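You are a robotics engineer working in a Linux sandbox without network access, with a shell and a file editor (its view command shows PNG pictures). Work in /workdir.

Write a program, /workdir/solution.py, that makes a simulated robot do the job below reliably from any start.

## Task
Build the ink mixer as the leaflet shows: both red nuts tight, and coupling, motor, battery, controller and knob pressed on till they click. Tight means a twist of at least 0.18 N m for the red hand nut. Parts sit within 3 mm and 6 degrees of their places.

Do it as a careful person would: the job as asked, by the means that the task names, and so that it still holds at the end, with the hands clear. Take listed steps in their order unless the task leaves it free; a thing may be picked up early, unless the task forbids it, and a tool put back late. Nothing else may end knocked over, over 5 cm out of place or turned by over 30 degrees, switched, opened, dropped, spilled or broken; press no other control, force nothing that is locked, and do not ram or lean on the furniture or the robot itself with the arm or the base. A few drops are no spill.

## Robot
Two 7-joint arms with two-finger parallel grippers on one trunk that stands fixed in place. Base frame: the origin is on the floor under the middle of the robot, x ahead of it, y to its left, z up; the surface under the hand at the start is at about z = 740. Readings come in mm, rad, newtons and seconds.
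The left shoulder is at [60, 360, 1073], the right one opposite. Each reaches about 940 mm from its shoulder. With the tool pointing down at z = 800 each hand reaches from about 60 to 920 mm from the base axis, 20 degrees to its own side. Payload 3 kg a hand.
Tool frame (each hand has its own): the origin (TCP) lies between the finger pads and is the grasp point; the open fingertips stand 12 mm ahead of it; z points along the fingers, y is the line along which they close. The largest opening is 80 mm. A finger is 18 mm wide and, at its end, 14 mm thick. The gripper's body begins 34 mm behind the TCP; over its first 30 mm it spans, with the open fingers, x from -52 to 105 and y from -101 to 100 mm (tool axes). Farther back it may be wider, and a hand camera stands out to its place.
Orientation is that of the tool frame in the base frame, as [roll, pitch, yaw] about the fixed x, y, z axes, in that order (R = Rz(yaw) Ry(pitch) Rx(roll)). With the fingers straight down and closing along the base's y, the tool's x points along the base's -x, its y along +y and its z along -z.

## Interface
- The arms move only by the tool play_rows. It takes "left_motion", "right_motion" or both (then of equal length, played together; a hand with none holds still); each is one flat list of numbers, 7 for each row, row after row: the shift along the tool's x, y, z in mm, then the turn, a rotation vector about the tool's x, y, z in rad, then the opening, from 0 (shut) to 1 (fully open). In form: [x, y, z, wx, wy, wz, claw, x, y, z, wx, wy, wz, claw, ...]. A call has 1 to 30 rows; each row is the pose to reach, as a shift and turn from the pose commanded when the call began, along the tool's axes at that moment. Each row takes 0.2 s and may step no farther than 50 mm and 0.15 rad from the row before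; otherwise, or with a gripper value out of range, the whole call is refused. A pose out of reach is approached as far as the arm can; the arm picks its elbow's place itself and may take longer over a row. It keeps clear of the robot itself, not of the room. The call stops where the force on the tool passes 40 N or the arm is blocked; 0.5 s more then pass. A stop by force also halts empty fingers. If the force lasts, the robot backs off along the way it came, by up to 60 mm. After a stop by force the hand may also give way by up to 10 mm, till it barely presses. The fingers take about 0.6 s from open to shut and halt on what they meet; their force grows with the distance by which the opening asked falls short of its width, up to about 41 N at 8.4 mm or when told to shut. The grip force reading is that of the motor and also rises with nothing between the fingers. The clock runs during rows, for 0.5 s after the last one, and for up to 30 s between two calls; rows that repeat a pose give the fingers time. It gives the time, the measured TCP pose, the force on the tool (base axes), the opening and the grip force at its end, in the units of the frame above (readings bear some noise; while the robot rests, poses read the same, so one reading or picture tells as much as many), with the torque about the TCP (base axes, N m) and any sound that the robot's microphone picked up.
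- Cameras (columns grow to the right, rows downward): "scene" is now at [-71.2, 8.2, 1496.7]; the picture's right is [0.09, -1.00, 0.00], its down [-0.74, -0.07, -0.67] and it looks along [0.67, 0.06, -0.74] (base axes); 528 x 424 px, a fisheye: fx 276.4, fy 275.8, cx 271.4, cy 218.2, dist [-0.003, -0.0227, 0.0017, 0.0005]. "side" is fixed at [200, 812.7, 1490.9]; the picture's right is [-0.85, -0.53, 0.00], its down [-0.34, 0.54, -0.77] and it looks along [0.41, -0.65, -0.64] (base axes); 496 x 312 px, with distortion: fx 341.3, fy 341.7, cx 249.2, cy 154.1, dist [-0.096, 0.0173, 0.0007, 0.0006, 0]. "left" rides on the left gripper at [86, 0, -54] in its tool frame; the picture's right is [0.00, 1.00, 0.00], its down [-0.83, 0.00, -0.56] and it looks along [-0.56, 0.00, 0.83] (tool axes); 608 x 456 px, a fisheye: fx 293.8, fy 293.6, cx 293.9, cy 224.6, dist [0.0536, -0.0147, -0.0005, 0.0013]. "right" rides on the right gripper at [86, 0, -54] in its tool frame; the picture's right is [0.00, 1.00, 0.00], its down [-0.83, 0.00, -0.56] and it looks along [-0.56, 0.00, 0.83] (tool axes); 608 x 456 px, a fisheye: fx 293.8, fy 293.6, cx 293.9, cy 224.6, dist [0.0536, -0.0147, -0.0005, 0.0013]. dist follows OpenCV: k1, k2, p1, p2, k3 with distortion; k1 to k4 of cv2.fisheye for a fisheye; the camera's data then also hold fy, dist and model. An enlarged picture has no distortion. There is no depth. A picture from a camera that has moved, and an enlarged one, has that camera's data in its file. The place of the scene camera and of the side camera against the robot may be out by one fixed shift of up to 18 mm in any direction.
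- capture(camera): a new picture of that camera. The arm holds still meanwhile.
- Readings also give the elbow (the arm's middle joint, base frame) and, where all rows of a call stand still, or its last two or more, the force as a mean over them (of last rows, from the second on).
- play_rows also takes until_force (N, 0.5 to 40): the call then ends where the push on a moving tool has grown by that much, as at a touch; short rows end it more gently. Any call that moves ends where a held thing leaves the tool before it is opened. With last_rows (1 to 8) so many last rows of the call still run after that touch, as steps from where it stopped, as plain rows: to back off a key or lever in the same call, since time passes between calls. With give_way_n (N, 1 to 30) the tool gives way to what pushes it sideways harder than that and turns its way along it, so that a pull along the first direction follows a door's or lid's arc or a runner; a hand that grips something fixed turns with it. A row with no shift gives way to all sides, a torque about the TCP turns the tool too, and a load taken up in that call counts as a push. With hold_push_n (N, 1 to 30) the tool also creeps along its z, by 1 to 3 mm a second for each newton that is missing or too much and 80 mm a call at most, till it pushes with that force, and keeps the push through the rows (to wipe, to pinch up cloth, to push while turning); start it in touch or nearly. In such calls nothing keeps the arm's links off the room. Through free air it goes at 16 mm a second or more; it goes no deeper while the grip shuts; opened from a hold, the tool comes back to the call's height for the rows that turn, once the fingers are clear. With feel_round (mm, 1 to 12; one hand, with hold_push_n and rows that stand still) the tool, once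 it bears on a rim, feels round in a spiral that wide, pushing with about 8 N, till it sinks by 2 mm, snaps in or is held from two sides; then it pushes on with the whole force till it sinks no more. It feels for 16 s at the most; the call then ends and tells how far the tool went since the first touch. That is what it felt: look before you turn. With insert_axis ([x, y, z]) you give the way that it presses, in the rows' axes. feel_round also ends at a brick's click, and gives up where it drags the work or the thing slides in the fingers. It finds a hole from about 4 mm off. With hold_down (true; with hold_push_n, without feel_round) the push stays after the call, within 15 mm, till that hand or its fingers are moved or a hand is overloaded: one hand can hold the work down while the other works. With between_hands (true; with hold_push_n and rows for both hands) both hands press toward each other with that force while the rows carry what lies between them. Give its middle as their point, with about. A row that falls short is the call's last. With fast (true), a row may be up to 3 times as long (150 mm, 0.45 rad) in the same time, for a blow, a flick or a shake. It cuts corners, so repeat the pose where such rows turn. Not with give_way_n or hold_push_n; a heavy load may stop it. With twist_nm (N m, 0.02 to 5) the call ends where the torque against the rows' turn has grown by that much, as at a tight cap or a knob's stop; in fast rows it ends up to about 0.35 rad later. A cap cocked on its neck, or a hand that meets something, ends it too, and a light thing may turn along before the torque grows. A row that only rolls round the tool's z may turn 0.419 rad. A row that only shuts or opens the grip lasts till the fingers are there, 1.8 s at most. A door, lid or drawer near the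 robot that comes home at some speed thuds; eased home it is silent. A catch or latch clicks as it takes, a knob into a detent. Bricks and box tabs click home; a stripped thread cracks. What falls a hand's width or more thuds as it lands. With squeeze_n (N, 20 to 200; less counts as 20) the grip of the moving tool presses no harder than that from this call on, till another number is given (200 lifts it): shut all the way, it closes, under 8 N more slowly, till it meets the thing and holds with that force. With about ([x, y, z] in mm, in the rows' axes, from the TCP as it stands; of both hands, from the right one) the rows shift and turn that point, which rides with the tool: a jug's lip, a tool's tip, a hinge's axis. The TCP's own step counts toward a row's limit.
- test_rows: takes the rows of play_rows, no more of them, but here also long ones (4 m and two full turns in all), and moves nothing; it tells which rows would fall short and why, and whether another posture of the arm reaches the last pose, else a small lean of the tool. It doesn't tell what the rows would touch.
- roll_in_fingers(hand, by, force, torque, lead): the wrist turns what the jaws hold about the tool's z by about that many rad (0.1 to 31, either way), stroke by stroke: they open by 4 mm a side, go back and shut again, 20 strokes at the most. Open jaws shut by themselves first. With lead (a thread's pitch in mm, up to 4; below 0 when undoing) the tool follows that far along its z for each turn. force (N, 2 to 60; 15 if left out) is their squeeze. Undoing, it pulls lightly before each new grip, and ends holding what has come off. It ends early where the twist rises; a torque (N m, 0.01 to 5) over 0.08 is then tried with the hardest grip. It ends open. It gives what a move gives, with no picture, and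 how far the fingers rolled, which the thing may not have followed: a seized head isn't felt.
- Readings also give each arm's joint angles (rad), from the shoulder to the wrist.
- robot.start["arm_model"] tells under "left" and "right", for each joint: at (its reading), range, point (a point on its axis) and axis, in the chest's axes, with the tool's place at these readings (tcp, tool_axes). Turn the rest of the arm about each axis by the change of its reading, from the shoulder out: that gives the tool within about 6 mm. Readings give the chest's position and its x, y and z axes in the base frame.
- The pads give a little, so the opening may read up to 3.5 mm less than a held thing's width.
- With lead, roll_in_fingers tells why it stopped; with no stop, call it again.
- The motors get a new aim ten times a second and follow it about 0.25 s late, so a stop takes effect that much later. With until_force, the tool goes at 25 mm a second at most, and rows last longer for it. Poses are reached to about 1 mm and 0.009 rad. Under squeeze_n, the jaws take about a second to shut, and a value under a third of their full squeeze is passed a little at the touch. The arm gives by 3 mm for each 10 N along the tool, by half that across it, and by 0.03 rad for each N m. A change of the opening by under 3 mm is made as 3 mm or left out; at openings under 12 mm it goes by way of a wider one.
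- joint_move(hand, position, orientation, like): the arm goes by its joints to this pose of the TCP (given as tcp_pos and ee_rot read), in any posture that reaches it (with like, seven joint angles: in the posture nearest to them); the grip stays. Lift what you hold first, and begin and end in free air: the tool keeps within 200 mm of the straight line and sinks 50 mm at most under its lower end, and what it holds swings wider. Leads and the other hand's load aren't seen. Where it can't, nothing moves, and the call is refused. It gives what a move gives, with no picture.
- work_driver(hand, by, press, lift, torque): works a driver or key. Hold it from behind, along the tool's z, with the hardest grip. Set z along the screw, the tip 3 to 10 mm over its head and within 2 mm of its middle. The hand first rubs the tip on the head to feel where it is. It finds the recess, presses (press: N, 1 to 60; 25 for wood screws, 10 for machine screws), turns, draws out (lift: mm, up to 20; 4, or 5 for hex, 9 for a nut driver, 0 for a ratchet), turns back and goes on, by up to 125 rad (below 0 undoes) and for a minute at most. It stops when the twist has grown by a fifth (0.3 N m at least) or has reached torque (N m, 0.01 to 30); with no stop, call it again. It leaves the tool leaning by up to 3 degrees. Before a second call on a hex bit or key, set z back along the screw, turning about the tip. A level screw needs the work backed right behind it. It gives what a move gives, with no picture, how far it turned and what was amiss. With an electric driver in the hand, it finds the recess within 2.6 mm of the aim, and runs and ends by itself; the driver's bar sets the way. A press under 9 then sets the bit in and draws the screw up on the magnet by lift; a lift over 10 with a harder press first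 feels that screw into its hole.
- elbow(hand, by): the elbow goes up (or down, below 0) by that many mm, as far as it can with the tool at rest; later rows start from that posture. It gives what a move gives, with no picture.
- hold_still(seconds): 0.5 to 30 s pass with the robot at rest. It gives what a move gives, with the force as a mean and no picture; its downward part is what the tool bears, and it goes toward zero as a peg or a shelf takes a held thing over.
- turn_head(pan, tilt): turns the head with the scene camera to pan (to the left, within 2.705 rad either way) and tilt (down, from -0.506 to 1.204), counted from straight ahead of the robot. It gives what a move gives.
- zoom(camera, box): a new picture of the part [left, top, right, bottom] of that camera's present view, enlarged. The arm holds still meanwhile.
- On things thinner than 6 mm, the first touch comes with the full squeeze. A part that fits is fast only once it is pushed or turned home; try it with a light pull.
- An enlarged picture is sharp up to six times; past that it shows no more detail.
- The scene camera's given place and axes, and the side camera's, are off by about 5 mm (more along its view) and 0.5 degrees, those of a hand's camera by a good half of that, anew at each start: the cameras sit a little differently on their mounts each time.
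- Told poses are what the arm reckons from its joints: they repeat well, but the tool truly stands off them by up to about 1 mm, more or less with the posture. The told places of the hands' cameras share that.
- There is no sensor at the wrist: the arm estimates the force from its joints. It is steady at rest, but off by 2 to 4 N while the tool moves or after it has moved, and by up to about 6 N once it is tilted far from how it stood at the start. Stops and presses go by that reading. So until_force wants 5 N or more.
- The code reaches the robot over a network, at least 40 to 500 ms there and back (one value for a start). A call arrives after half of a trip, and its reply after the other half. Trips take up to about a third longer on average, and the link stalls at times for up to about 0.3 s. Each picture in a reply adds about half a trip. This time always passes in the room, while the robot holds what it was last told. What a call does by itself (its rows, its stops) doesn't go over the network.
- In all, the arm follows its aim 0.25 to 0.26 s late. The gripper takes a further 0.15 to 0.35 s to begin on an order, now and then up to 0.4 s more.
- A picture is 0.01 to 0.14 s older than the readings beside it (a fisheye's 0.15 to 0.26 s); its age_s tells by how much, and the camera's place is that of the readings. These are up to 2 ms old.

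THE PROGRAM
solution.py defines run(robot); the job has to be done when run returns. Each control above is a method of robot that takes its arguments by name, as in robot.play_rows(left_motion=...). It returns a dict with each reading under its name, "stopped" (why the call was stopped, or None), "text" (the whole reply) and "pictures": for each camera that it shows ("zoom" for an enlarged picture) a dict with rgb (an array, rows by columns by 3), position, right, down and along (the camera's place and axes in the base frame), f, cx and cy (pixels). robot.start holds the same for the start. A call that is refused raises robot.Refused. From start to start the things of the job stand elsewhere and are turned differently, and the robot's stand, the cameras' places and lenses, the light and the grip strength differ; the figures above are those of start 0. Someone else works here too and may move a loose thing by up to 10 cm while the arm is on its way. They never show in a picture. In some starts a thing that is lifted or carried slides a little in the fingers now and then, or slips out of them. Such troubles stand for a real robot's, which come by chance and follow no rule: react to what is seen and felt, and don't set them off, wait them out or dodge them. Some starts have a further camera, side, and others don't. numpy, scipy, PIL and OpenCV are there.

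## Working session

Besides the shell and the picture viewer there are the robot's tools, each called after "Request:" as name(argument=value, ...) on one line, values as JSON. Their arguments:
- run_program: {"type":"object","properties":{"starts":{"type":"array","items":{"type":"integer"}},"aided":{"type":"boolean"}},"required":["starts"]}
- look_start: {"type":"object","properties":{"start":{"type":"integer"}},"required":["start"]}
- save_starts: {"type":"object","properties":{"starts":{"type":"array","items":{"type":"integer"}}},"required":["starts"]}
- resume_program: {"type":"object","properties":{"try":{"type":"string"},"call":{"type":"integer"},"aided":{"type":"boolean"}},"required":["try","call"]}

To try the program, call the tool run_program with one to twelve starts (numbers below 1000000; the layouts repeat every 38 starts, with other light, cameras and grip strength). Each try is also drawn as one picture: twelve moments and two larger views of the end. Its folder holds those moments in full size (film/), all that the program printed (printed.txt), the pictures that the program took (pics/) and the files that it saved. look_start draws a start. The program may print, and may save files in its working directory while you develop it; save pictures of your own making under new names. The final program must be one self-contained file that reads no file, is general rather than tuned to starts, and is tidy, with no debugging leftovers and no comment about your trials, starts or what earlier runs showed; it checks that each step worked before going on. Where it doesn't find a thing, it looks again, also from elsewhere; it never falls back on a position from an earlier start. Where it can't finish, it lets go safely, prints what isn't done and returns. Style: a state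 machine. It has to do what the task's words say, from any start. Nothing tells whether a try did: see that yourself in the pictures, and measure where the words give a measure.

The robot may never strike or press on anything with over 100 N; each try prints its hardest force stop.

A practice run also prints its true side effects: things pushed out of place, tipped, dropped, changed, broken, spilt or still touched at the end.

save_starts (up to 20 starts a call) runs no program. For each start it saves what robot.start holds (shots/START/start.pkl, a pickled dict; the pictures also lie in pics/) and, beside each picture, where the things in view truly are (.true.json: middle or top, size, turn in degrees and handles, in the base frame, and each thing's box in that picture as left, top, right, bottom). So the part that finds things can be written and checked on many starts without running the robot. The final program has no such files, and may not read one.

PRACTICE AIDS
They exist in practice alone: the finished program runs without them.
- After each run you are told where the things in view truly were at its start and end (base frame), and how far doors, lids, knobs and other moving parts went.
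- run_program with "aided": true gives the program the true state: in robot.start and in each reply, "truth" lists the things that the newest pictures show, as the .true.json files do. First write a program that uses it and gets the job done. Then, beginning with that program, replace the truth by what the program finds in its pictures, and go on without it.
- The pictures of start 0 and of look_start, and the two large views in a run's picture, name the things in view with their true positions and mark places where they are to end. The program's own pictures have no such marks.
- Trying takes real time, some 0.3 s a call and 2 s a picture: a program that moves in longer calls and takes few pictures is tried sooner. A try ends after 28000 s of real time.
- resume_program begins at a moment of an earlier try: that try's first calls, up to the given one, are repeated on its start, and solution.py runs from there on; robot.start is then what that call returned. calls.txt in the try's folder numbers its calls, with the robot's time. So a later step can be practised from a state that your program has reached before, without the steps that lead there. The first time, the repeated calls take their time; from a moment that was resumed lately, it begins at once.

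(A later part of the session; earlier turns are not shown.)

```bash
cd /workdir && cat src/25_bench.py src/30_arm.py
```

```text
# ------------------------------------------------------------------ the bench

BALL = 65.0


class Thing:
    """Something on the table. frame is None while its place is unknown."""

    def __init__(self, name, frame=None):
        self.name, self.kind, self.frame = name, KINDS[name], frame
        self.shape, self.fitted = self.kind.shape, False

    @property
    def middle(self):
        return place(self.frame, self.shape.centre)

    @property
    def points(self):
        return place(self.frame, self.shape.points)


class Relief:
    """A map of heights over the table."""

    CELL, CORNER, SIZE = 2.0, np.array([150.0, -800.0]), (500, 900)

    def __init__(self, heights):
        self.heights = heights

    @classmethod
    def cells(cls, points):
        cells = ((points[..., :2] - cls.CORNER) / cls.CELL).astype(int)
        return cells[..., 0].clip(0, cls.SIZE[0] - 1), cells[..., 1].clip(0, cls.SIZE[1] - 1)

    @classmethod
    def grid(cls, step):
        """Points on the table, step mm apart."""
        x, y = np.mgrid[step / 2:cls.SIZE[0] * cls.CELL:step, step / 2:cls.SIZE[1] * cls.CELL:step]
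        return np.dstack([x + cls.CORNER[0], y + cls.CORNER[1], np.full(x.shape, TABLE)])

    def at(self, points):
        return self.heights[self.cells(points)]

    def grown(self, margin):
        size = 2 * int(round(margin / self.CELL)) + 1
        return Relief(cv2.dilate(self.heights, cv2.getStructuringElement(cv2.MORPH_ELLIPSE, (size, size))))

    @cached_property
    def under_ball(self):
        """How high the centre of a ball on the relief is, on a coarser grid."""
        x, y = np.mgrid[-8:9, -8:9] * 4 * self.CELL
        squares = BALL ** 2 - x ** 2 - y ** 2
        coarse = cv2.dilate(self.heights, np.ones((9, 9), np.uint8))[2::4, 2::4]
        return grey_dilation(coarse, footprint=squares > 0, structure=np.sqrt(np.abs(squares)))

    def ball_room(self, centres):
        """For each set of balls, how far it stays above the relief."""
        x, y = self.cells(centres)
        return (centres[..., 2] - self.under_ball[x // 4, y // 4]).min(-1)

    def room(self, frames, points):
        """For each frame, how far the points that ride with it stay above the relief."""
        rooms = []
        for some in np.array_split(frames.astype(np.float32), 1 + len(frames) * len(points) // 500000):
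            placed = points.astype(np.float32) @ some[:, :3, :3].transpose(0, 2, 1) + some[:, None, :3, 3]
            rooms.append((placed[..., 2] - self.at(placed)).min(1))
        return np.concatenate(rooms)


class Bench:
    """What is known about the table and the things on it."""

    WOOD = np.array([0.18, 0.22], np.float32)

    def __init__(self, parts):
        self.stand, self.parts, self.fixtures = Thing("stand"), parts, []
        self.clutter = np.full(Relief.SIZE, TABLE, np.float32)
        self.top = np.ones(Relief.SIZE, bool)

    def things(self, *without):
        return [t for t in (self.stand, *self.fixtures, *self.parts) if t.frame is not None and t not in without]

    def others(self, *without):
        """The things that may hide others, as (shape, frame)."""
        return [(t.shape, t.frame) for t in self.things(*without) if t.name != "board"]

    def relief(self, *without):
        heights = self.clutter.copy()
        for thing in self.things(*without):
            points = place(thing.frame, thing.shape.skin)
            np.maximum.at(heights, Relief.cells(points), points[:, 2].astype(np.float32))
        return Relief(heights)

    def spots(self, step, *without):
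        """Places where a thing may lie, on each level that is near."""
        grid = Relief.grid(step).reshape(-1, 3)
        grid = grid[cv2.erode(self.top.astype(np.uint8), np.ones((15, 15), np.uint8))[Relief.cells(grid)] > 0]
        loose = [part for part in self.parts if not part.fitted]
        heights = self.relief(*loose, *without).heights
        square = np.ones((int(1.5 * step / Relief.CELL),) * 2, np.uint8)
        level = cv2.morphologyEx(heights, cv2.MORPH_OPEN, np.ones((9, 9), np.uint8))
        low, high = (Relief(each(level, square)).at(grid) for each in (cv2.erode, cv2.dilate))
        return np.vstack([np.c_[grid[:, :2], low], np.c_[grid[:, :2], high][high > low + 3]])

    def read_survey(self, pictures):
        """Calibrates the cameras and maps everything that the pictures of a survey show."""
        cameras = list(dict.fromkeys(picture.camera for picture in pictures))
        for camera in cameras:
            ratios = [p.ratios[p.clear][::7] for p in pictures if p.camera is camera]
            camera.grey = np.median(np.vstack(ratios), 0) - self.WOOD
        if not self.find_stand(pictures, cameras):
            return False
        self.map_clutter(pictures)
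        self.find_boards(pictures)
        self.find_parts([part for part in self.parts if not part.fitted], pictures)
        return True

    def find_stand(self, pictures, cameras):
        """The stand is nearly the same from both ends, so both are tried."""
        kind, grid = self.stand.kind, Relief.grid(48).reshape(-1, 3)
        guesses = search(kind, kind.stances(LEVEL, 12), tinted_spots(kind, grid, pictures), 8, pictures)
        before, trials = [camera.mount for camera in cameras], []
        for frame in [g @ turn("z", angle) for g in guesses[:1] for angle in (0, np.pi)]:
            frame, = calibrate([(kind.shape, frame, ON_TABLE)], pictures, (12, 8, 5, 3, 1.5))
            trials.append((appraise(kind, frame, pictures, reaches=(1.5,), freedom=ON_TABLE), [c.mount for c in cameras]))
            for camera, mount in zip(cameras, before):
                camera.mount = mount
        best, mounts = max(trials, key=lambda trial: trial[0].share, default=(Fit(None), before))
        if best.share < 0.5:
            return False
        self.stand.frame = best.frame
        for camera, mount in zip(cameras, mounts):
            camera.mount = mount
        return True

    def map_clutter(self, pictures):
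        """Marks the table's top, and raises a mound over each large patch that isn't wood."""
        step = 5
        grid = Relief.grid(step)
        points, wood, say = grid.reshape(-1, 3), 0, 0
        for picture in pictures:
            tints = cv2.remap(picture.ratios, picture.pixels(grid).astype(np.float32), None, cv2.INTER_LINEAR)
            weight = (picture.shows(points) * (picture.scale(points) - 0.3).clip(0) ** 2).reshape(grid.shape[:2])
            wood, say = wood + weight * (length(tints - picture.camera.grey - self.WOOD) < 0.125), say + weight
        bare = cv2.blur(wood / (say + 1e-6), (3, 3)) > 0.45
        bare |= self.stand.shape.distance(local(self.stand.frame, grid + 5 * UP)) < 15
        foreign = cv2.morphologyEx((~bare).astype(np.uint8), cv2.MORPH_OPEN, np.ones((90 // step,) * 2, np.uint8))
        front = int(np.median(bare.argmax(0)[bare.any(0)]))
        top = foreign == 0
        top[:front] = False
        foreign[:front + 3] = 0
        depth = step * cv2.distanceTransform(foreign * (say > 0.002), cv2.DIST_L2, 3)
        size = Relief.SIZE[::-1]
        self.clutter = cv2.resize(TABLE + np.minimum(3 * depth, 270), size)
        self.top = cv2.resize(top.astype(np.uint8), size, interpolation=cv2.INTER_NEAREST) > 0

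    def find_boards(self, pictures):
        """Finds the two low boards that the parts come on. The left one carries two pegs."""
        self.fixtures, kind = [], KINDS["board"]
        stances = np.array([turn("z", angle) for angle in np.radians(np.arange(-12, 13, 1.5))])
        for group in places(kind, search(kind, stances, self.spots(24, self.stand), 4, pictures), 2, 290):
            found = max((appraise(kind, each[0], pictures, self.others(), reaches=(8, 4, 1.5), freedom=ON_TABLE)
                         for each in places(kind, group, 4, 8)), key=lambda each: each.share)
            if found.share > 0.45:
                self.fixtures.append(Thing("board", shift(*found.frame[:2, 3], TABLE) @ turn("z", heading(found.frame[:3, 0]))))
        self.fixtures += [Thing("pegs", board.frame) for board in self.fixtures if board.middle[1] > 150]

    def find_parts(self, parts, pictures, spots=None):
        """Gives each part the best of the poses found for its kind that no other thing has taken."""
        for part in parts:
            part.frame = None
        spots, offers = self.spots(24) if spots is None else spots, []
        spots = spots[sum(picture.shows(spots) * picture.say(spots) for picture in pictures) > 0.6]
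        for name in dict.fromkeys(part.name for part in parts):
            kind = KINDS[name]
            near = spots if kind.tint is None else tinted_spots(kind, spots, pictures)
            guesses = search(kind, kind.stances(kind.rests, 6), near, 4, pictures)
            for group in places(kind, guesses, 5, 20 + kind.shape.radius / 4):
                found = identify(kind, group, 3, pictures, reaches=(6, 3, 1.5))[0]
                if self.top[Relief.cells(place(found.frame, kind.shape.points))].mean() > 0.9:
                    offers.append((found, name))
        for found, name in sorted(offers, key=lambda offer: -offer[0].score):
            part = next((part for part in parts if part.name == name and part.frame is None), None)
            if part and found.score > 0.22 and not self.taken(part, found.frame):
                part.frame = found.frame

    def review(self, lost, pictures):
        """Looks for a lost part, and for all other loose ones that aren't where they were."""
        moved = [lost]
        for part in self.parts:
            if part is not lost and not part.fitted:
                seen = Fit(None) if part.frame is None else appraise(part.kind, part.frame, pictures, self.others(part, lost))
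                if part.frame is None or seen.views > 1.5 and seen.share < 0.35:
                    moved.append(part)
        self.find_parts(moved, pictures)

    def taken(self, thing, frame):
        """Whether a pose would put a thing into another."""
        for other in self.things(thing, *self.fixtures):
            for a, b in (((thing.shape, frame), (other.shape, other.frame)), ((other.shape, other.frame), (thing.shape, frame))):
                if (b[0].distance(local(b[1], place(a[1], a[0].inside))) < -1).mean() > 0.2:
                    return True
            if length(other.middle - place(frame, thing.shape.centre)) < 15:
                return True
        return False

    def recognise(self, part, pictures):
        """The best pose for a part near where it is expected, and the best one turned otherwise."""
        kind, others, reaches = part.kind, self.others(part), (5, 2.5, 1.2, 0.7)
        spots = self.spots(18, part)
        spots = spots[length((spots - part.middle)[:, :2]) < 26]
        guesses = search(kind, kind.stances(kind.rests, 4), spots, 3, pictures)
        fits = identify(kind, np.concatenate([part.frame[None], guesses]), 5, pictures, others, reaches=reaches)
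        fits += [appraise(kind, fits[0].frame @ kind.spun(*twin), pictures, others, reaches=reaches)
                 for twin in (("x", np.pi), ("y", np.pi), ("z", kind.period / 2))]
        fits.sort(key=lambda each: -each.evidence)
        best = fits[0]
        if lean(best.frame) * kind.shape.radius < 1:
            upright = nudged(best.frame, np.r_[0, 0, 0, vector_of(swing(best.frame[:3, 2], UP))], middles(kind, best.frame))
            best = appraise(kind, upright, pictures, others, reaches=(1.2, 0.7), freedom=FLAT)
        rivals = [each for each in fits if kind.angle(each.frame, best.frame) > 0.6]
        return best, rivals[0] if rivals else Fit(None)

    @property
    def mixer(self):
        return [self.stand] + [part for part in self.parts if part.fitted]

    def shift_mixer(self, change):
        for thing in self.mixer:
            thing.frame = change @ thing.frame

    def track_mixer(self, pictures, others=(), reaches=(4, 2, 1, 0.7)):
        """Refits the stand with all that is on it. Tells whether the pictures bear it out."""
        found = fit(Group([(t.shape, t.frame) for t in self.mixer]), self.stand.frame, pictures, reaches,
                    (30, 30, 3, 0.004, 0.004, 0.3), [*self.others(*self.mixer), *others])
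        if found.share > 0.4:
            self.shift_mixer(found.frame @ inverse(self.stand.frame))
        return found.share > 0.4

# ------------------------------------------------------------------ arms

DOWN = pose(rotation=np.diag([-1.0, 1.0, -1.0]))
WIDE = 80.0


def tool_at(position, yaw=0.0, pitch=0.0):
    """A tool pose pointing down, turned by yaw and then pitched about its closing line."""
    return pose(position) @ turn("z", yaw) @ DOWN @ turn("y", pitch)


class Linkage:
    """The kinematics of one arm, for many postures at a time."""

    def __init__(self, model, chest):
        self.axes = np.array(model["axis"]) @ chest[:3, :3].T
        self.points = place(chest, np.array(model["point"]))
        self.rest = np.array(model["at"])
        self.low, self.high = np.array(model["range"]).T
        self.tool = chest @ pose(model["tcp"], Rotation.from_matrix(np.array(model["tool_axes"]).T).as_matrix())
        self.skews = np.cross(np.eye(3)[None], unit(self.axes)[:, None])

    def forward(self, joints):
        """The tool's poses, and the joints' axes and points."""
        rotation, origin = np.tile(np.eye(3), (len(joints), 1, 1)), np.zeros((len(joints), 3))
        axes, points = [], []
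        for axis, point, skew, angle in zip(self.axes, self.points, self.skews, (joints - self.rest).T):
            axes.append(rotation @ axis)
            points.append(rotation @ point + origin)
            angle = angle[:, None, None]
            rotation = rotation @ (np.eye(3) + np.sin(angle) * skew + (1 - np.cos(angle)) * (skew @ skew))
            origin = points[-1] - rotation @ point
        tools = np.tile(np.eye(4), (len(joints), 1, 1))
        tools[:, :3, :3], tools[:, :3, 3] = rotation, origin
        return tools @ self.tool, np.stack(axes, 1), np.stack(points, 1)

    def solve(self, targets, seed=None, rounds=30):
        """Elbow-up postures for tool poses, and by how many mm each misses."""
        if seed is None:
            bearing = heading(targets[:, :3, 3] - self.points[0]) * self.axes[0, 2]
            seed = np.tile((0, 0.4, 0, 1.9, 0, 0.9, 0), (len(targets), 1)) + np.outer(bearing, np.eye(7)[0])
            x = np.einsum("nij,ni->nj", self.forward(seed)[0][:, :3, :3], targets[:, :3, 0])
            seed[:, 6] += heading(x) * self.roll_sign
        joints = np.broadcast_to(seed, (len(targets), 7)).copy()
        middle, half = (self.high + self.low) / 2, (self.high - self.low) / 2
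        for _ in range(rounds):
            tools, axes, points = self.forward(joints)
            error = np.c_[(targets[:, :3, 3] - tools[:, :3, 3]) / 300, vector_of(targets[:, :3, :3] @ tools[:, :3, :3].transpose(0, 2, 1))]
            jacobian = np.concatenate([np.cross(axes, tools[:, None, :3, 3] - points) / 300, axes], 2)
            ease = -0.3 * ((joints - middle) / half) ** 7 * (1, 1, 1, 0, 1, 1, 0) - 0.1 * joints * (0, 0, 1, 0, 0.3, 0, 0)
            wanted = error - np.einsum("nji,nj->ni", jacobian, ease)
            gram = jacobian.transpose(0, 2, 1) @ jacobian + 1e-3 * np.eye(6)
            step = ease + (jacobian @ np.linalg.solve(gram, wanted[..., None]))[..., 0]
            joints += step * np.minimum(1, 0.4 / (np.abs(step).max(1, keepdims=True) + 1e-9))
            joints[:, :6] = np.clip(joints[:, :6], self.low[:6] + 0.05, self.high[:6] - 0.05)
        joints[:, 6] = middle[6] + wrap(joints[:, 6] - middle[6])
        return joints, 300 * length(error)

    def balls(self, joints):
        """The centres of balls, BALL mm in radius, that fill the wrist and the forearm."""
        _, axes, points = self.forward(joints)
        wrist, across = points[:, 5], axes[:, 5]
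        return np.stack([wrist + along * (points[:, 3] - wrist) + aside * across
                         for along, width in ((0, 65), (0.25, 65), (0.5, 45), (0.75, 45), (1, 60)) for aside in (-width, width)], 1)

    @property
    def roll_sign(self):
        return np.sign(dot(self.axes[6], self.tool[:3, 2]))


class Link:
    """The line to the robot. Keeps the newest readings and the sounds heard."""

    def __init__(self, robot):
        self.robot, self.reply, self.heard = robot, robot.start, ""

    def call(self, control, **arguments):
        self.reply = {**self.reply, **getattr(self.robot, control)(**arguments)}
        self.heard += " ".join(line for line in self.reply["text"].lower().splitlines() if line.startswith("heard"))
        return self.reply


class Arm:
    """One arm with its gripper and camera."""

    def __init__(self, link, side):
        start = link.reply
        self.link, self.side = link, side
        self.out = 1 if side == "left" else -1
        self.linkage = Linkage(start["arm_model"][side], pose(start["chest position"], np.array(start["chest axes"]).T))
        self.shoulder = self.linkage.points[1]
        self.opening = WIDE
        self.camera, self.lens = Camera(), start["pictures"][side]
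        self.eye = inverse(self.tool) @ Picture(self.lens, self.camera).told

    def reading(self, name):
        return np.array(self.link.reply[f"{self.side}_{name}"], float)

    @property
    def tool(self):
        return pose(self.reading("tcp_pos"), Rotation.from_euler("xyz", self.reading("ee_rot")).as_matrix())

    @property
    def width(self):
        return float(self.reading("gripper_width"))

    def span(self, points):
        """How far points are from the shoulder, seen from above."""
        return length((points - self.shoulder)[..., :2])

    def burden(self, tools, costs, relief):
        """Adds to costs how awkward tool poses are; infinite where the arm has no reach or room to spare."""
        linkage, targets = self.linkage, tools.copy()
        targets[:, :3, 3] += 14 * unit((tools[:, :3, 3] - self.shoulder) * (1, 1, 0)) + 15 * UP
        wrist = self.span(targets[:, :3, 3] - 210 * targets[:, :3, 2])
        strain, near = np.full(len(tools), np.inf), np.flatnonzero((wrist < 850) & np.isfinite(costs))
        if len(near):
            joints, miss = linkage.solve(targets[near])
            used = np.abs(2 * joints - linkage.high - linkage.low) / (linkage.high - linkage.low)
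            room = relief.ball_room(linkage.balls(joints)) - 15
            strain[near] = np.where((miss < 1) & (used[:, 6] < 0.93) & (room > 5),
                                    2 * (used[:, 4:] ** 8).sum(1) + (np.maximum(wrist[near] - 680, 0) / 100) ** 2
                                    + np.maximum(60 - room, 0) / 20, np.inf)
        return costs + strain

    def play(self, frames, **options):
        """Plays tool poses as rows. Tells whether they ran to their end."""
        for first in range(0, len(frames), 30):
            steps = inverse(self.tool) @ np.array(frames[first:first + 30])
            rows = np.c_[steps[:, :3, 3], vector_of(steps), np.full(len(steps), self.opening / WIDE)]
            if self.link.call("play_rows", **{f"{self.side}_motion": rows.ravel().tolist()}, **options)["stopped"]:
                return False
        return True

    def path(self, start, target, pace=1.0):
        """Eased poses on a straight line, rolling the way that the wrist allows."""
        tilt = vector_of(swing(start[:3, 2], target[:3, 2]))
        roll = heading((rotation_of(tilt) @ start[:3, :3]).T @ target[:3, 0])
        way = target[:3, 3] - start[:3, 3]
        if abs(roll) > 0.3:
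            wrist = self.linkage.solve(np.array([start, target]))[0][:, 6]
            now = self.reading("joint angles")[6]
            wrist[0] = now + wrap(wrist[0] - now)
            roll += 2 * np.pi * round((self.linkage.roll_sign * (wrist[1] - wrist[0]) - roll) / (2 * np.pi))
        cruise = max(length(way) / 36, np.hypot(length(tilt), roll) / 0.115) / pace
        speeds = np.ones(1) if cruise < 0.3 else np.r_[0.5, np.ones(int(cruise)), 0.5]
        return [pose(start[:3, 3] + s * way, rotation_of(s * tilt) @ start[:3, :3]) @ turn("z", s * roll)
                for s in np.cumsum(speeds) / speeds.sum()]

    def move(self, target, pace=1.0, rest=0, **options):
        return self.play(self.path(self.tool, target, pace) + [target] * rest, **options)

    def travel(self, target, relief, load=None):
        """Goes up, across above everything on the way, and down. load are points in the tool's frame."""
        start, points = self.tool, hand_skin(max(self.width, self.opening))
        points = points if load is None else np.vstack([points, load])
        route = np.array([start] + self.path(start, target, 3 / 8))
        room = np.minimum(relief.grown(14).room(route, points),
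                          relief.ball_room(self.linkage.balls(self.linkage.solve(route)[0])) - 20)
        level = (route[:, 2, 3] - room).max() + 12
        if load is None and length(target[:2, 3] - start[:2, 3]) > 220:
            level = max(level, TABLE + 165)
        up, over = (shift(z=max(level - end[2, 3], 0)) @ end for end in (start, target))
        rest = [target] * 2
        if not self.play(self.path(start, up) + self.path(up, over) + rest * (level <= target[2, 3])):
            return False
        if self.raise_elbow() or level > target[2, 3]:
            return self.play(self.path(self.tool, target) + rest) and self.misses(target) < 6
        return self.misses(target) < 6

    def raise_elbow(self):
        """Lifts an elbow that has wandered down. Tells whether it had."""
        sag = self.linkage.forward(self.linkage.solve(self.tool[None])[0])[2][0, 3, 2] - self.reading("elbow")[2]
        if sag > 25:
            self.link.call("elbow", hand=self.side, by=float(sag))
        return sag > 25

    def misses(self, target):
        error = inverse(target) @ self.tool
        return length(error[:3, 3]) + 100 * length(vector_of(error))

    def lift(self, height, **options):
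        return self.move(shift(z=height) @ self.tool, **options)

    def push(self, force, rows=3, **options):
        """Pushes straight down with a force."""
        self.play([self.tool] * rows, hold_push_n=force, insert_axis=(-self.tool[2, :3]).tolist(), **options)

    def jaws(self, opening, **options):
        self.opening = float(np.clip(opening, 0, WIDE))
        self.play([self.tool] * 2, **options)

    def blinds(self):
        """The fingers and the palm, as things that hide others."""
        finger = shift(y=self.width / 2)
        return [(FINGER, self.tool @ finger), (FINGER, self.tool @ turn("z", np.pi) @ finger), (PALM, self.tool)]

    def look(self):
        data = self.link.call("capture", camera=self.side)["pictures"][self.side]
        return Picture(data, self.camera, self.blinds())

    def zoom(self, points, margin=10.0):
        """An enlarged picture of the place round some points."""
        view = Picture(self.lens, self.camera)
        view.told = self.tool @ self.eye
        pixels = view.pixels(points)
        size = np.array(view.rgb.shape[1::-1])
        middle = ((pixels.min(0) + pixels.max(0)) / 2).clip(40, size - 40)
        half = np.clip(np.ptp(pixels, axis=0).max() / 2 + margin * view.scale(points.mean(0)), size[0] / 12, 200)
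        box = np.r_[np.maximum(middle - half, 0), np.minimum(middle + half, size)]
        data = self.link.call("zoom", camera=self.side, box=box.tolist())["pictures"]["zoom"]
        return Picture(data, self.camera, self.blinds())

    def viewpoint(self, point, distance, yaw, pitch=0.0):
        """The tool pose that has a point a little above the middle of the camera's view."""
        tool = tool_at((0, 0, 0), yaw, pitch)
        return pose(point - place(tool @ self.eye, distance * np.array([0, -0.12, 1]))) @ tool
```

```bash
cd /workdir && cat src/40_plan.py src/45_scout.py
```

```text
# ------------------------------------------------------------------ planning

PICK_GAP, RELEASE_GAP = 9.0, 5.0
RING, HOOK = np.array([HUB, 0, 27.0]), 14.0


def tilt_of(tools):
    """How far tools point from straight down, in degrees."""
    return np.degrees(np.arccos(np.clip(-tools[..., 2, 2], -1, 1)))


def tilt_cost(tools):
    return np.where(tilt_of(tools) < 66, (tilt_of(tools) / 25) ** 2, np.inf)


class Hold:
    """Tool poses in a part's frame that differ only by a turn about its axis, and their costs."""

    def __init__(self, grip, turns, grasps, costs):
        self.grip, self.turns, self.grasps, self.costs = grip, turns, grasps, costs


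class Move:
    """A way to bring a part to a goal: the arm, the tool's pose in the part's frame and the grip."""

    def __init__(self, arm, grasp, grip, goal):
        self.arm, self.grasp, self.grip, self.goal = arm, grasp, grip, goal


class Planner:
    """Chooses grasps, free spots and viewpoints that the arms can reach and that touch nothing."""

    def __init__(self, bench, arms):
        self.bench, self.arms = bench, arms

    def holds(self, part, pitches, goal_lean):
        """The ways to hold a part as it lies, first those that are cheap there and at the goal."""
        holds = []
        for grip in GRIPS[part.name]:
            turns = grip.turns
            if len(turns) > 2 and abs(part.frame[2, 2]) < 0.995:
                turns = heading(np.cross(UP @ part.frame[:3, :3], UP)) + np.radians(np.arange(0, 360, 15))
            spins = np.array([shift(*grip.at) @ turn("z", angle) for angle in turns])
            low, high = grip.z
            line = np.outer(np.arange(low + 0.5, high), UP)
            for pitch in np.radians(pitches):
                for height in np.r_[np.arange(high + 6, high - 12, -2), np.arange(high - 16, low - 8, -5)]:
                    for back in (0, 3, 6, 9) if abs(np.sin(pitch)) > 0.3 else (0,):
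                        grasp = tool_at((0, 0, height), 0, pitch) @ shift(z=-back)
                        x, _, z = local(grasp, line).T
                        bite = ((np.abs(x) < 8.5) & (z > -6) & (z < 12)).sum()
                        if bite < 6:
                            continue
                        tools = part.frame @ spins @ grasp
                        askew = np.abs(tools[:, 2, 1])
                        costs = (0.3 * (min(len(line), 16) - min(bite, 16)) + 0.12 * back + tilt_cost(tools)
                                 + length((tools[:, :3, 3] - part.middle)[:, :2]) / 30
                                 + np.where(askew < (0.4 if abs(part.frame[2, 2]) > 0.8 else 0.15), 10 * askew ** 2, np.inf))
                        if np.isfinite(costs.min()):
                            holds.append(Hold(grip, turns, spins @ grasp, costs))
        return sorted(holds, key=lambda hold: hold.costs.min() + ((tilt_of(hold.grasps[0]) - goal_lean) / 30) ** 2)

    def crowding(self, tools, costs, opening, reliefs):
        """Adds a cost for how near the hand comes to things; infinite where it would touch."""
        costs, points = costs.copy(), hand_skin(min(opening, WIDE))
        for relief, cost in zip(reliefs, (np.inf, 1.5, 0.7)):
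            some = np.isfinite(costs)
            if some.any():
                costs[some] += np.where(relief.room(tools[some], points) < 1.5, cost, 0)
        return costs

    def pair(self, part, pitches, ends_for, goal_lean=0):
        """The cheapest move found. ends_for gives a hold's tool poses at the goal, with a cost for each grasp."""
        around = self.bench.relief(part)
        there = around.grown(2), around.grown(6), around.grown(12)
        here = self.bench.relief().grown(2), *there[1:]
        moves = []
        for hold in self.holds(part, pitches, goal_lean):
            if len(moves) >= 10 or any(total < hold.costs.min() + 1 for total, _ in moves):
                break
            ends, links = ends_for(hold)
            if not len(ends):
                continue
            tools = part.frame @ hold.grasps
            picks = self.crowding(tools, hold.costs, hold.grip.width + 2 * PICK_GAP, here)
            wanted = np.where(np.isfinite((picks[:, None] + links).min(0)), tilt_cost(ends), np.inf)
            puts = self.crowding(ends, wanted, hold.grip.width + 2 * RELEASE_GAP, there)
            for arm in self.arms if np.isfinite(puts.min()) else ():
                totals = arm.burden(tools, picks, here[0])[:, None] + links
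                totals += arm.burden(ends, np.where(np.isfinite(totals.min(0)), puts, np.inf), there[0])
                a, b = np.unravel_index(totals.argmin(), totals.shape)
                if np.isfinite(totals[a, b]):
                    moves.append((totals[a, b], Move(arm, hold.grasps[a], hold.grip, ends[b] @ inverse(hold.grasps[a]))))
        return min(moves, key=lambda each: each[0], default=(0, None))[1]

    def to_seat(self, step, seat):
        """A move that takes a step's part straight to its seat, or None."""
        part = step.part

        def ends_for(hold):
            ends = shift(z=step.drop) @ seat @ hold.grasps
            roll = wrap(heading(ends[:, :3, 0]) - heading((part.frame @ hold.grasps)[:, :3, 0])[:, None])
            same = np.abs(wrap(hold.turns - hold.turns[:, None], part.kind.period)) < 0.01 if part.kind.period > 3 else True
            return ends, np.where(same, 0.1 * np.abs(roll), np.inf)

        if lean(part.frame) > (0.15 if step.finish == "screw" else 0.6):
            return None
        return self.pair(part, (0,) if step.finish == "screw" else (0, -8, 8, -15, 15, -22, 22, -30, 30), ends_for)

    def to_free_spot(self, part, seat, shun=None):
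        """A move that stands a part up within reach of its seat, or None.

        One that is upside down is first laid down; one that lies badly is first laid elsewhere.
        """
        spots, prices = self.free_spots(part, seat, shun)
        now, shares = lean(part.frame), np.linspace(0, 1, 4)

        def ends_for(hold):
            grasp = hold.grasps[hold.costs.argmin()]
            hand = place(grasp, hand_skin(hold.grip.width))
            for share, angle in zip(shares, leans):
                frame = min((pose(rotation=rotation_of(a * grasp[:3, 1])) for a in (angle, -angle)), key=lambda f: tilt_of(f @ grasp))
                lowest = place(frame, part.shape.points)[:, 2].min()
                if tilt_of(frame @ grasp) < 66 and place(frame, hand)[:, 2].min() > lowest + 1.5:
                    goals = spots @ shift(*-place(frame, part.shape.centre)[:2], -lowest) @ frame
                    outward = unit((goals[:, :3, 3] - self.nearest(goals[0, :3, 3]).shoulder) * (1, 1, 0))
                    costs = prices + 4 * share ** 2 + 4 * (angle > 1) * np.abs(dot(goals[:, :3, 2], outward))
                    return goals @ grasp, np.tile(costs, (len(hold.turns), 1))
            return [], None

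        tries = [np.radians(90 + 28 * shares) if now > 2.2 else part.kind.righting * shares]
        if 0.6 < now <= 2.2:
            tries += [np.pi - tries[0]] * part.kind.reversible + [[now]]
        for leans in tries if len(spots) else ():
            move = self.pair(part, range(-180, 180, 6) if now > 0.6 else range(-36, 37, 6), ends_for, np.degrees(leans[0]))
            if move:
                return move
        return None

    def nearest(self, point):
        return min(self.arms, key=lambda arm: arm.span(point))

    def stand_route(self):
        """An arm and its tool poses that slide the stand, hooked by its ring, within reach of both arms."""
        stand, middle = self.bench.stand, self.bench.stand.frame[:3, 3]
        ring = place(stand.frame, RING)
        tools = np.array([tool_at(ring, yaw, pitch) for yaw in np.radians(range(0, 360, 5)) for pitch in np.radians(range(-15, 16, 5))])
        relief = self.bench.relief()
        costs = self.crowding(tools, tilt_cost(tools), HOOK, [Relief(relief.grown(margin).heights - 10) for margin in (2, 8, 13)])
        arm = self.nearest(middle)
        costs = arm.burden(tools, costs, relief)
        if np.isinf(costs.min()):
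            return None
        tool, relief = tools[costs.argmin()], self.bench.relief(stand)
        offsets = np.moveaxis(np.mgrid[-300:41:10, -250:251:10, :1][..., 0], 0, -1).astype(float)
        bare = (relief.heights < TABLE + 2) & self.bench.top
        gaps = Relief(Relief.CELL * cv2.distanceTransform(bare.astype(np.uint8), cv2.DIST_L2, 3))
        gaps = gaps.at(offsets[:, :, None] + stand.points[stand.shape.points[:, 2] < 1]).min(-1)
        steps = np.where(length(offsets) < 1, 0, np.inf).astype(np.float32)
        rooms = relief.grown(10).room(np.array([pose(each) @ tool for each in offsets.reshape(-1, 3)]), hand_skin(WIDE))
        free = (gaps >= min(14, gaps[steps == 0][0] - 1)) & (rooms.reshape(gaps.shape) > 5) | (steps == 0)
        for _ in range(40):
            steps = np.where(free, np.minimum(steps, cv2.erode(steps, np.ones((3, 3), np.uint8)) + 1), np.inf).astype(np.float32)
        costs = steps / 15 + np.maximum(530 - (middle + offsets)[..., 0], 0) / 25
        costs += sum(np.maximum(each.span(middle + offsets) - 680, 0) / 25 for each in self.arms)
        for part in self.bench.parts:
            if part.frame is not None:
                costs += np.maximum(190 - length((middle + offsets - part.middle)[..., :2]), 0) ** 2 / 1500
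        route = [np.unravel_index(costs.argmin(), costs.shape)]
        while steps[route[-1]]:
            before = (steps == steps[route[-1]] - 1) & (length(offsets - offsets[route[-1]]) < 15)
            route.append(np.unravel_index(np.where(before, length(offsets), np.inf).argmin(), costs.shape))
        return (arm, [pose(offsets[cell]) @ tool for cell in route[::-1]]) if len(route) > 3 else None

    def free_spots(self, part, seat, shun):
        """Level places with room round them, at several yaws, and their costs."""
        relief = self.bench.relief(part)
        step = cv2.morphologyEx(relief.heights, cv2.MORPH_GRADIENT, np.ones((3, 3), np.uint8)) > 3
        even, room = (Relief(Relief.CELL * cv2.distanceTransform((free & self.bench.top).astype(np.uint8), cv2.DIST_L2, 3))
                      for free in (~step & (relief.heights < BOARD + 2), relief.heights < BOARD + 2))
        spots = Relief.grid(20).reshape(-1, 3)
        spots[:, 2] = relief.at(spots)
        reach = length(part.shape.points[:, :2] - part.shape.centre[:2]).max()
        fitters = [arm for arm in self.arms if arm.span(seat[:3, 3]) < 780] or [self.nearest(seat[:3, 3])]
        spans = np.min([arm.span(spots) for arm in fitters], 0)
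        costs = (length(spots - part.middle) / 400 + np.abs(spans - 540) / 150
                 + np.maximum(reach + 100 - room.at(spots), 0) / 25)
        costs[(even.at(spots) < reach + 14) | (spans > 740) | (length(spots - part.middle) < 50)] = np.inf
        if shun is not None:
            costs[length(spots - shun) < 170] = np.inf
        frames, prices = [], []
        while len(frames) < 96 and np.isfinite(costs.min()):
            spot = spots[costs.argmin()]
            frames += [pose(spot) @ turn("z", yaw) for yaw in np.radians(range(0, 360, 30))]
            prices += [costs.min()] * 12
            costs[length(spots - spot) < 70] = np.inf
        return np.array(frames), np.array(prices)

    def viewpoint(self, arm, point, points, earlier, distance, without=()):
        """A tool pose from which some points are well seen, from another side than in earlier pictures."""
        tools = np.array([arm.viewpoint(point, distance + more, yaw, pitch) for more in (0, 35, 75, 130)
                          for pitch in (-0.15, 0.15) for yaw in np.radians(range(0, 360, 20))])
        eyes = (tools @ arm.eye)[:, :3, 3]
        sights = unit(eyes - point)
        costs = length(eyes - point) / 60 + sights[:, 2] + length(tools[:, :3, 3] - arm.tool[:3, 3]) / 400
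        for picture in earlier:
            costs += 4 * np.exp(-(length(sights - unit(picture.eye - point)) / 0.7) ** 2)
        relief = self.bench.relief()
        costs[relief.grown(12).room(tools, hand_skin(WIDE)) < 12] = np.inf
        some = points[::1 + len(points) // 40]
        for shape, frame in self.bench.others(*without):
            if length(place(frame, shape.centre) - point) < shape.radius + 150:
                costs += [4 * shape.hides(local(frame, some), local(frame, eye), -1).mean() for eye in eyes]
        costs = arm.burden(tools, costs, relief)
        return tools[costs.argmin()] if np.isfinite(costs.min()) else None


# ------------------------------------------------------------------ looking

class Scout:
    """Takes the hand cameras round the bench, one arm at a time, and notes what they show."""

    VIEWS = dict(left=((550, 400, 0), (600, 580, -90), (720, 620, -90), (800, 550, -135), (700, 300, -90), (750, 150, 45)),
                 right=((550, -150, 0), (600, -300, 90), (720, -300, 90), (800, -300, -45), (650, -50, -90), (650, 100, 135)))

    def __init__(self, bench, planner):
        self.bench, self.planner, self.arms = bench, planner, planner.arms

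    def park(self, arm):
        home = tool_at((420, 480 * arm.out, 1080))
        if arm.misses(home) > 20:
            arm.travel(home, self.bench.relief())

    def call_up(self, arm):
        """Gives an arm the table to itself."""
        for other in self.arms:
            if other is not arm:
                self.park(other)

    def survey(self, aside=(0, 0)):
        """Wide pictures of the whole table."""
        pictures = []
        for arm in self.arms:
            self.call_up(arm)
            for x, y, yaw in self.VIEWS[arm.side]:
                arm.travel(tool_at((x + aside[0], y + aside[1], TABLE + 240), np.radians(yaw), 0.25), self.bench.relief())
                pictures.append(arm.look())
        return pictures

    def visit(self, arm, thing, earlier, distance):
        """Brings a camera to a new side of a thing."""
        self.call_up(arm)
        view = self.planner.viewpoint(arm, thing.middle, thing.points, earlier, distance, (thing,))
        arm.opening = WIDE
        return view is not None and arm.travel(view, self.bench.relief())

    def locate(self, part):
        """Looks closely at a loose part till it is clear how it lies. Tells whether it is there."""
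        arm, pictures = self.planner.nearest(part.middle), []
        for _ in range(4):
            if self.visit(arm, part, pictures, 110 + part.shape.radius):
                pictures.append(arm.zoom(part.points, 22))
            if len(pictures) > 1:
                best, rival = self.bench.recognise(part, pictures)
                if best.score < 0.35:
                    return False
                part.frame = best.frame
                if best.evidence - rival.evidence > 8 + 0.15 * best.evidence:
                    break
        return len(pictures) > 1

    def look_round(self, thing):
        """Wide pictures of the place round where a thing was."""
        arm, pictures = self.planner.nearest(thing.middle), []
        for _ in range(4):
            if self.visit(arm, thing, pictures, 240):
                pictures.append(arm.look())
        return pictures

    def inspect(self, arm, step):
        """Looks from two sides at the mixer round a step's part. Gives the part's fit, if both are there."""
        part, pictures = step.part, []
        for _ in range(2):
            if self.visit(arm, part, pictures, 120 + part.shape.radius):
                pictures.append(arm.zoom(part.points, 40))
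        if not pictures or not self.bench.track_mixer(pictures, [(part.shape, part.frame)] * (not part.fitted)):
            return None
        return appraise(part.kind, part.frame, pictures, self.bench.others(part), reaches=(5, 2.5, 1.2, 0.7))
```

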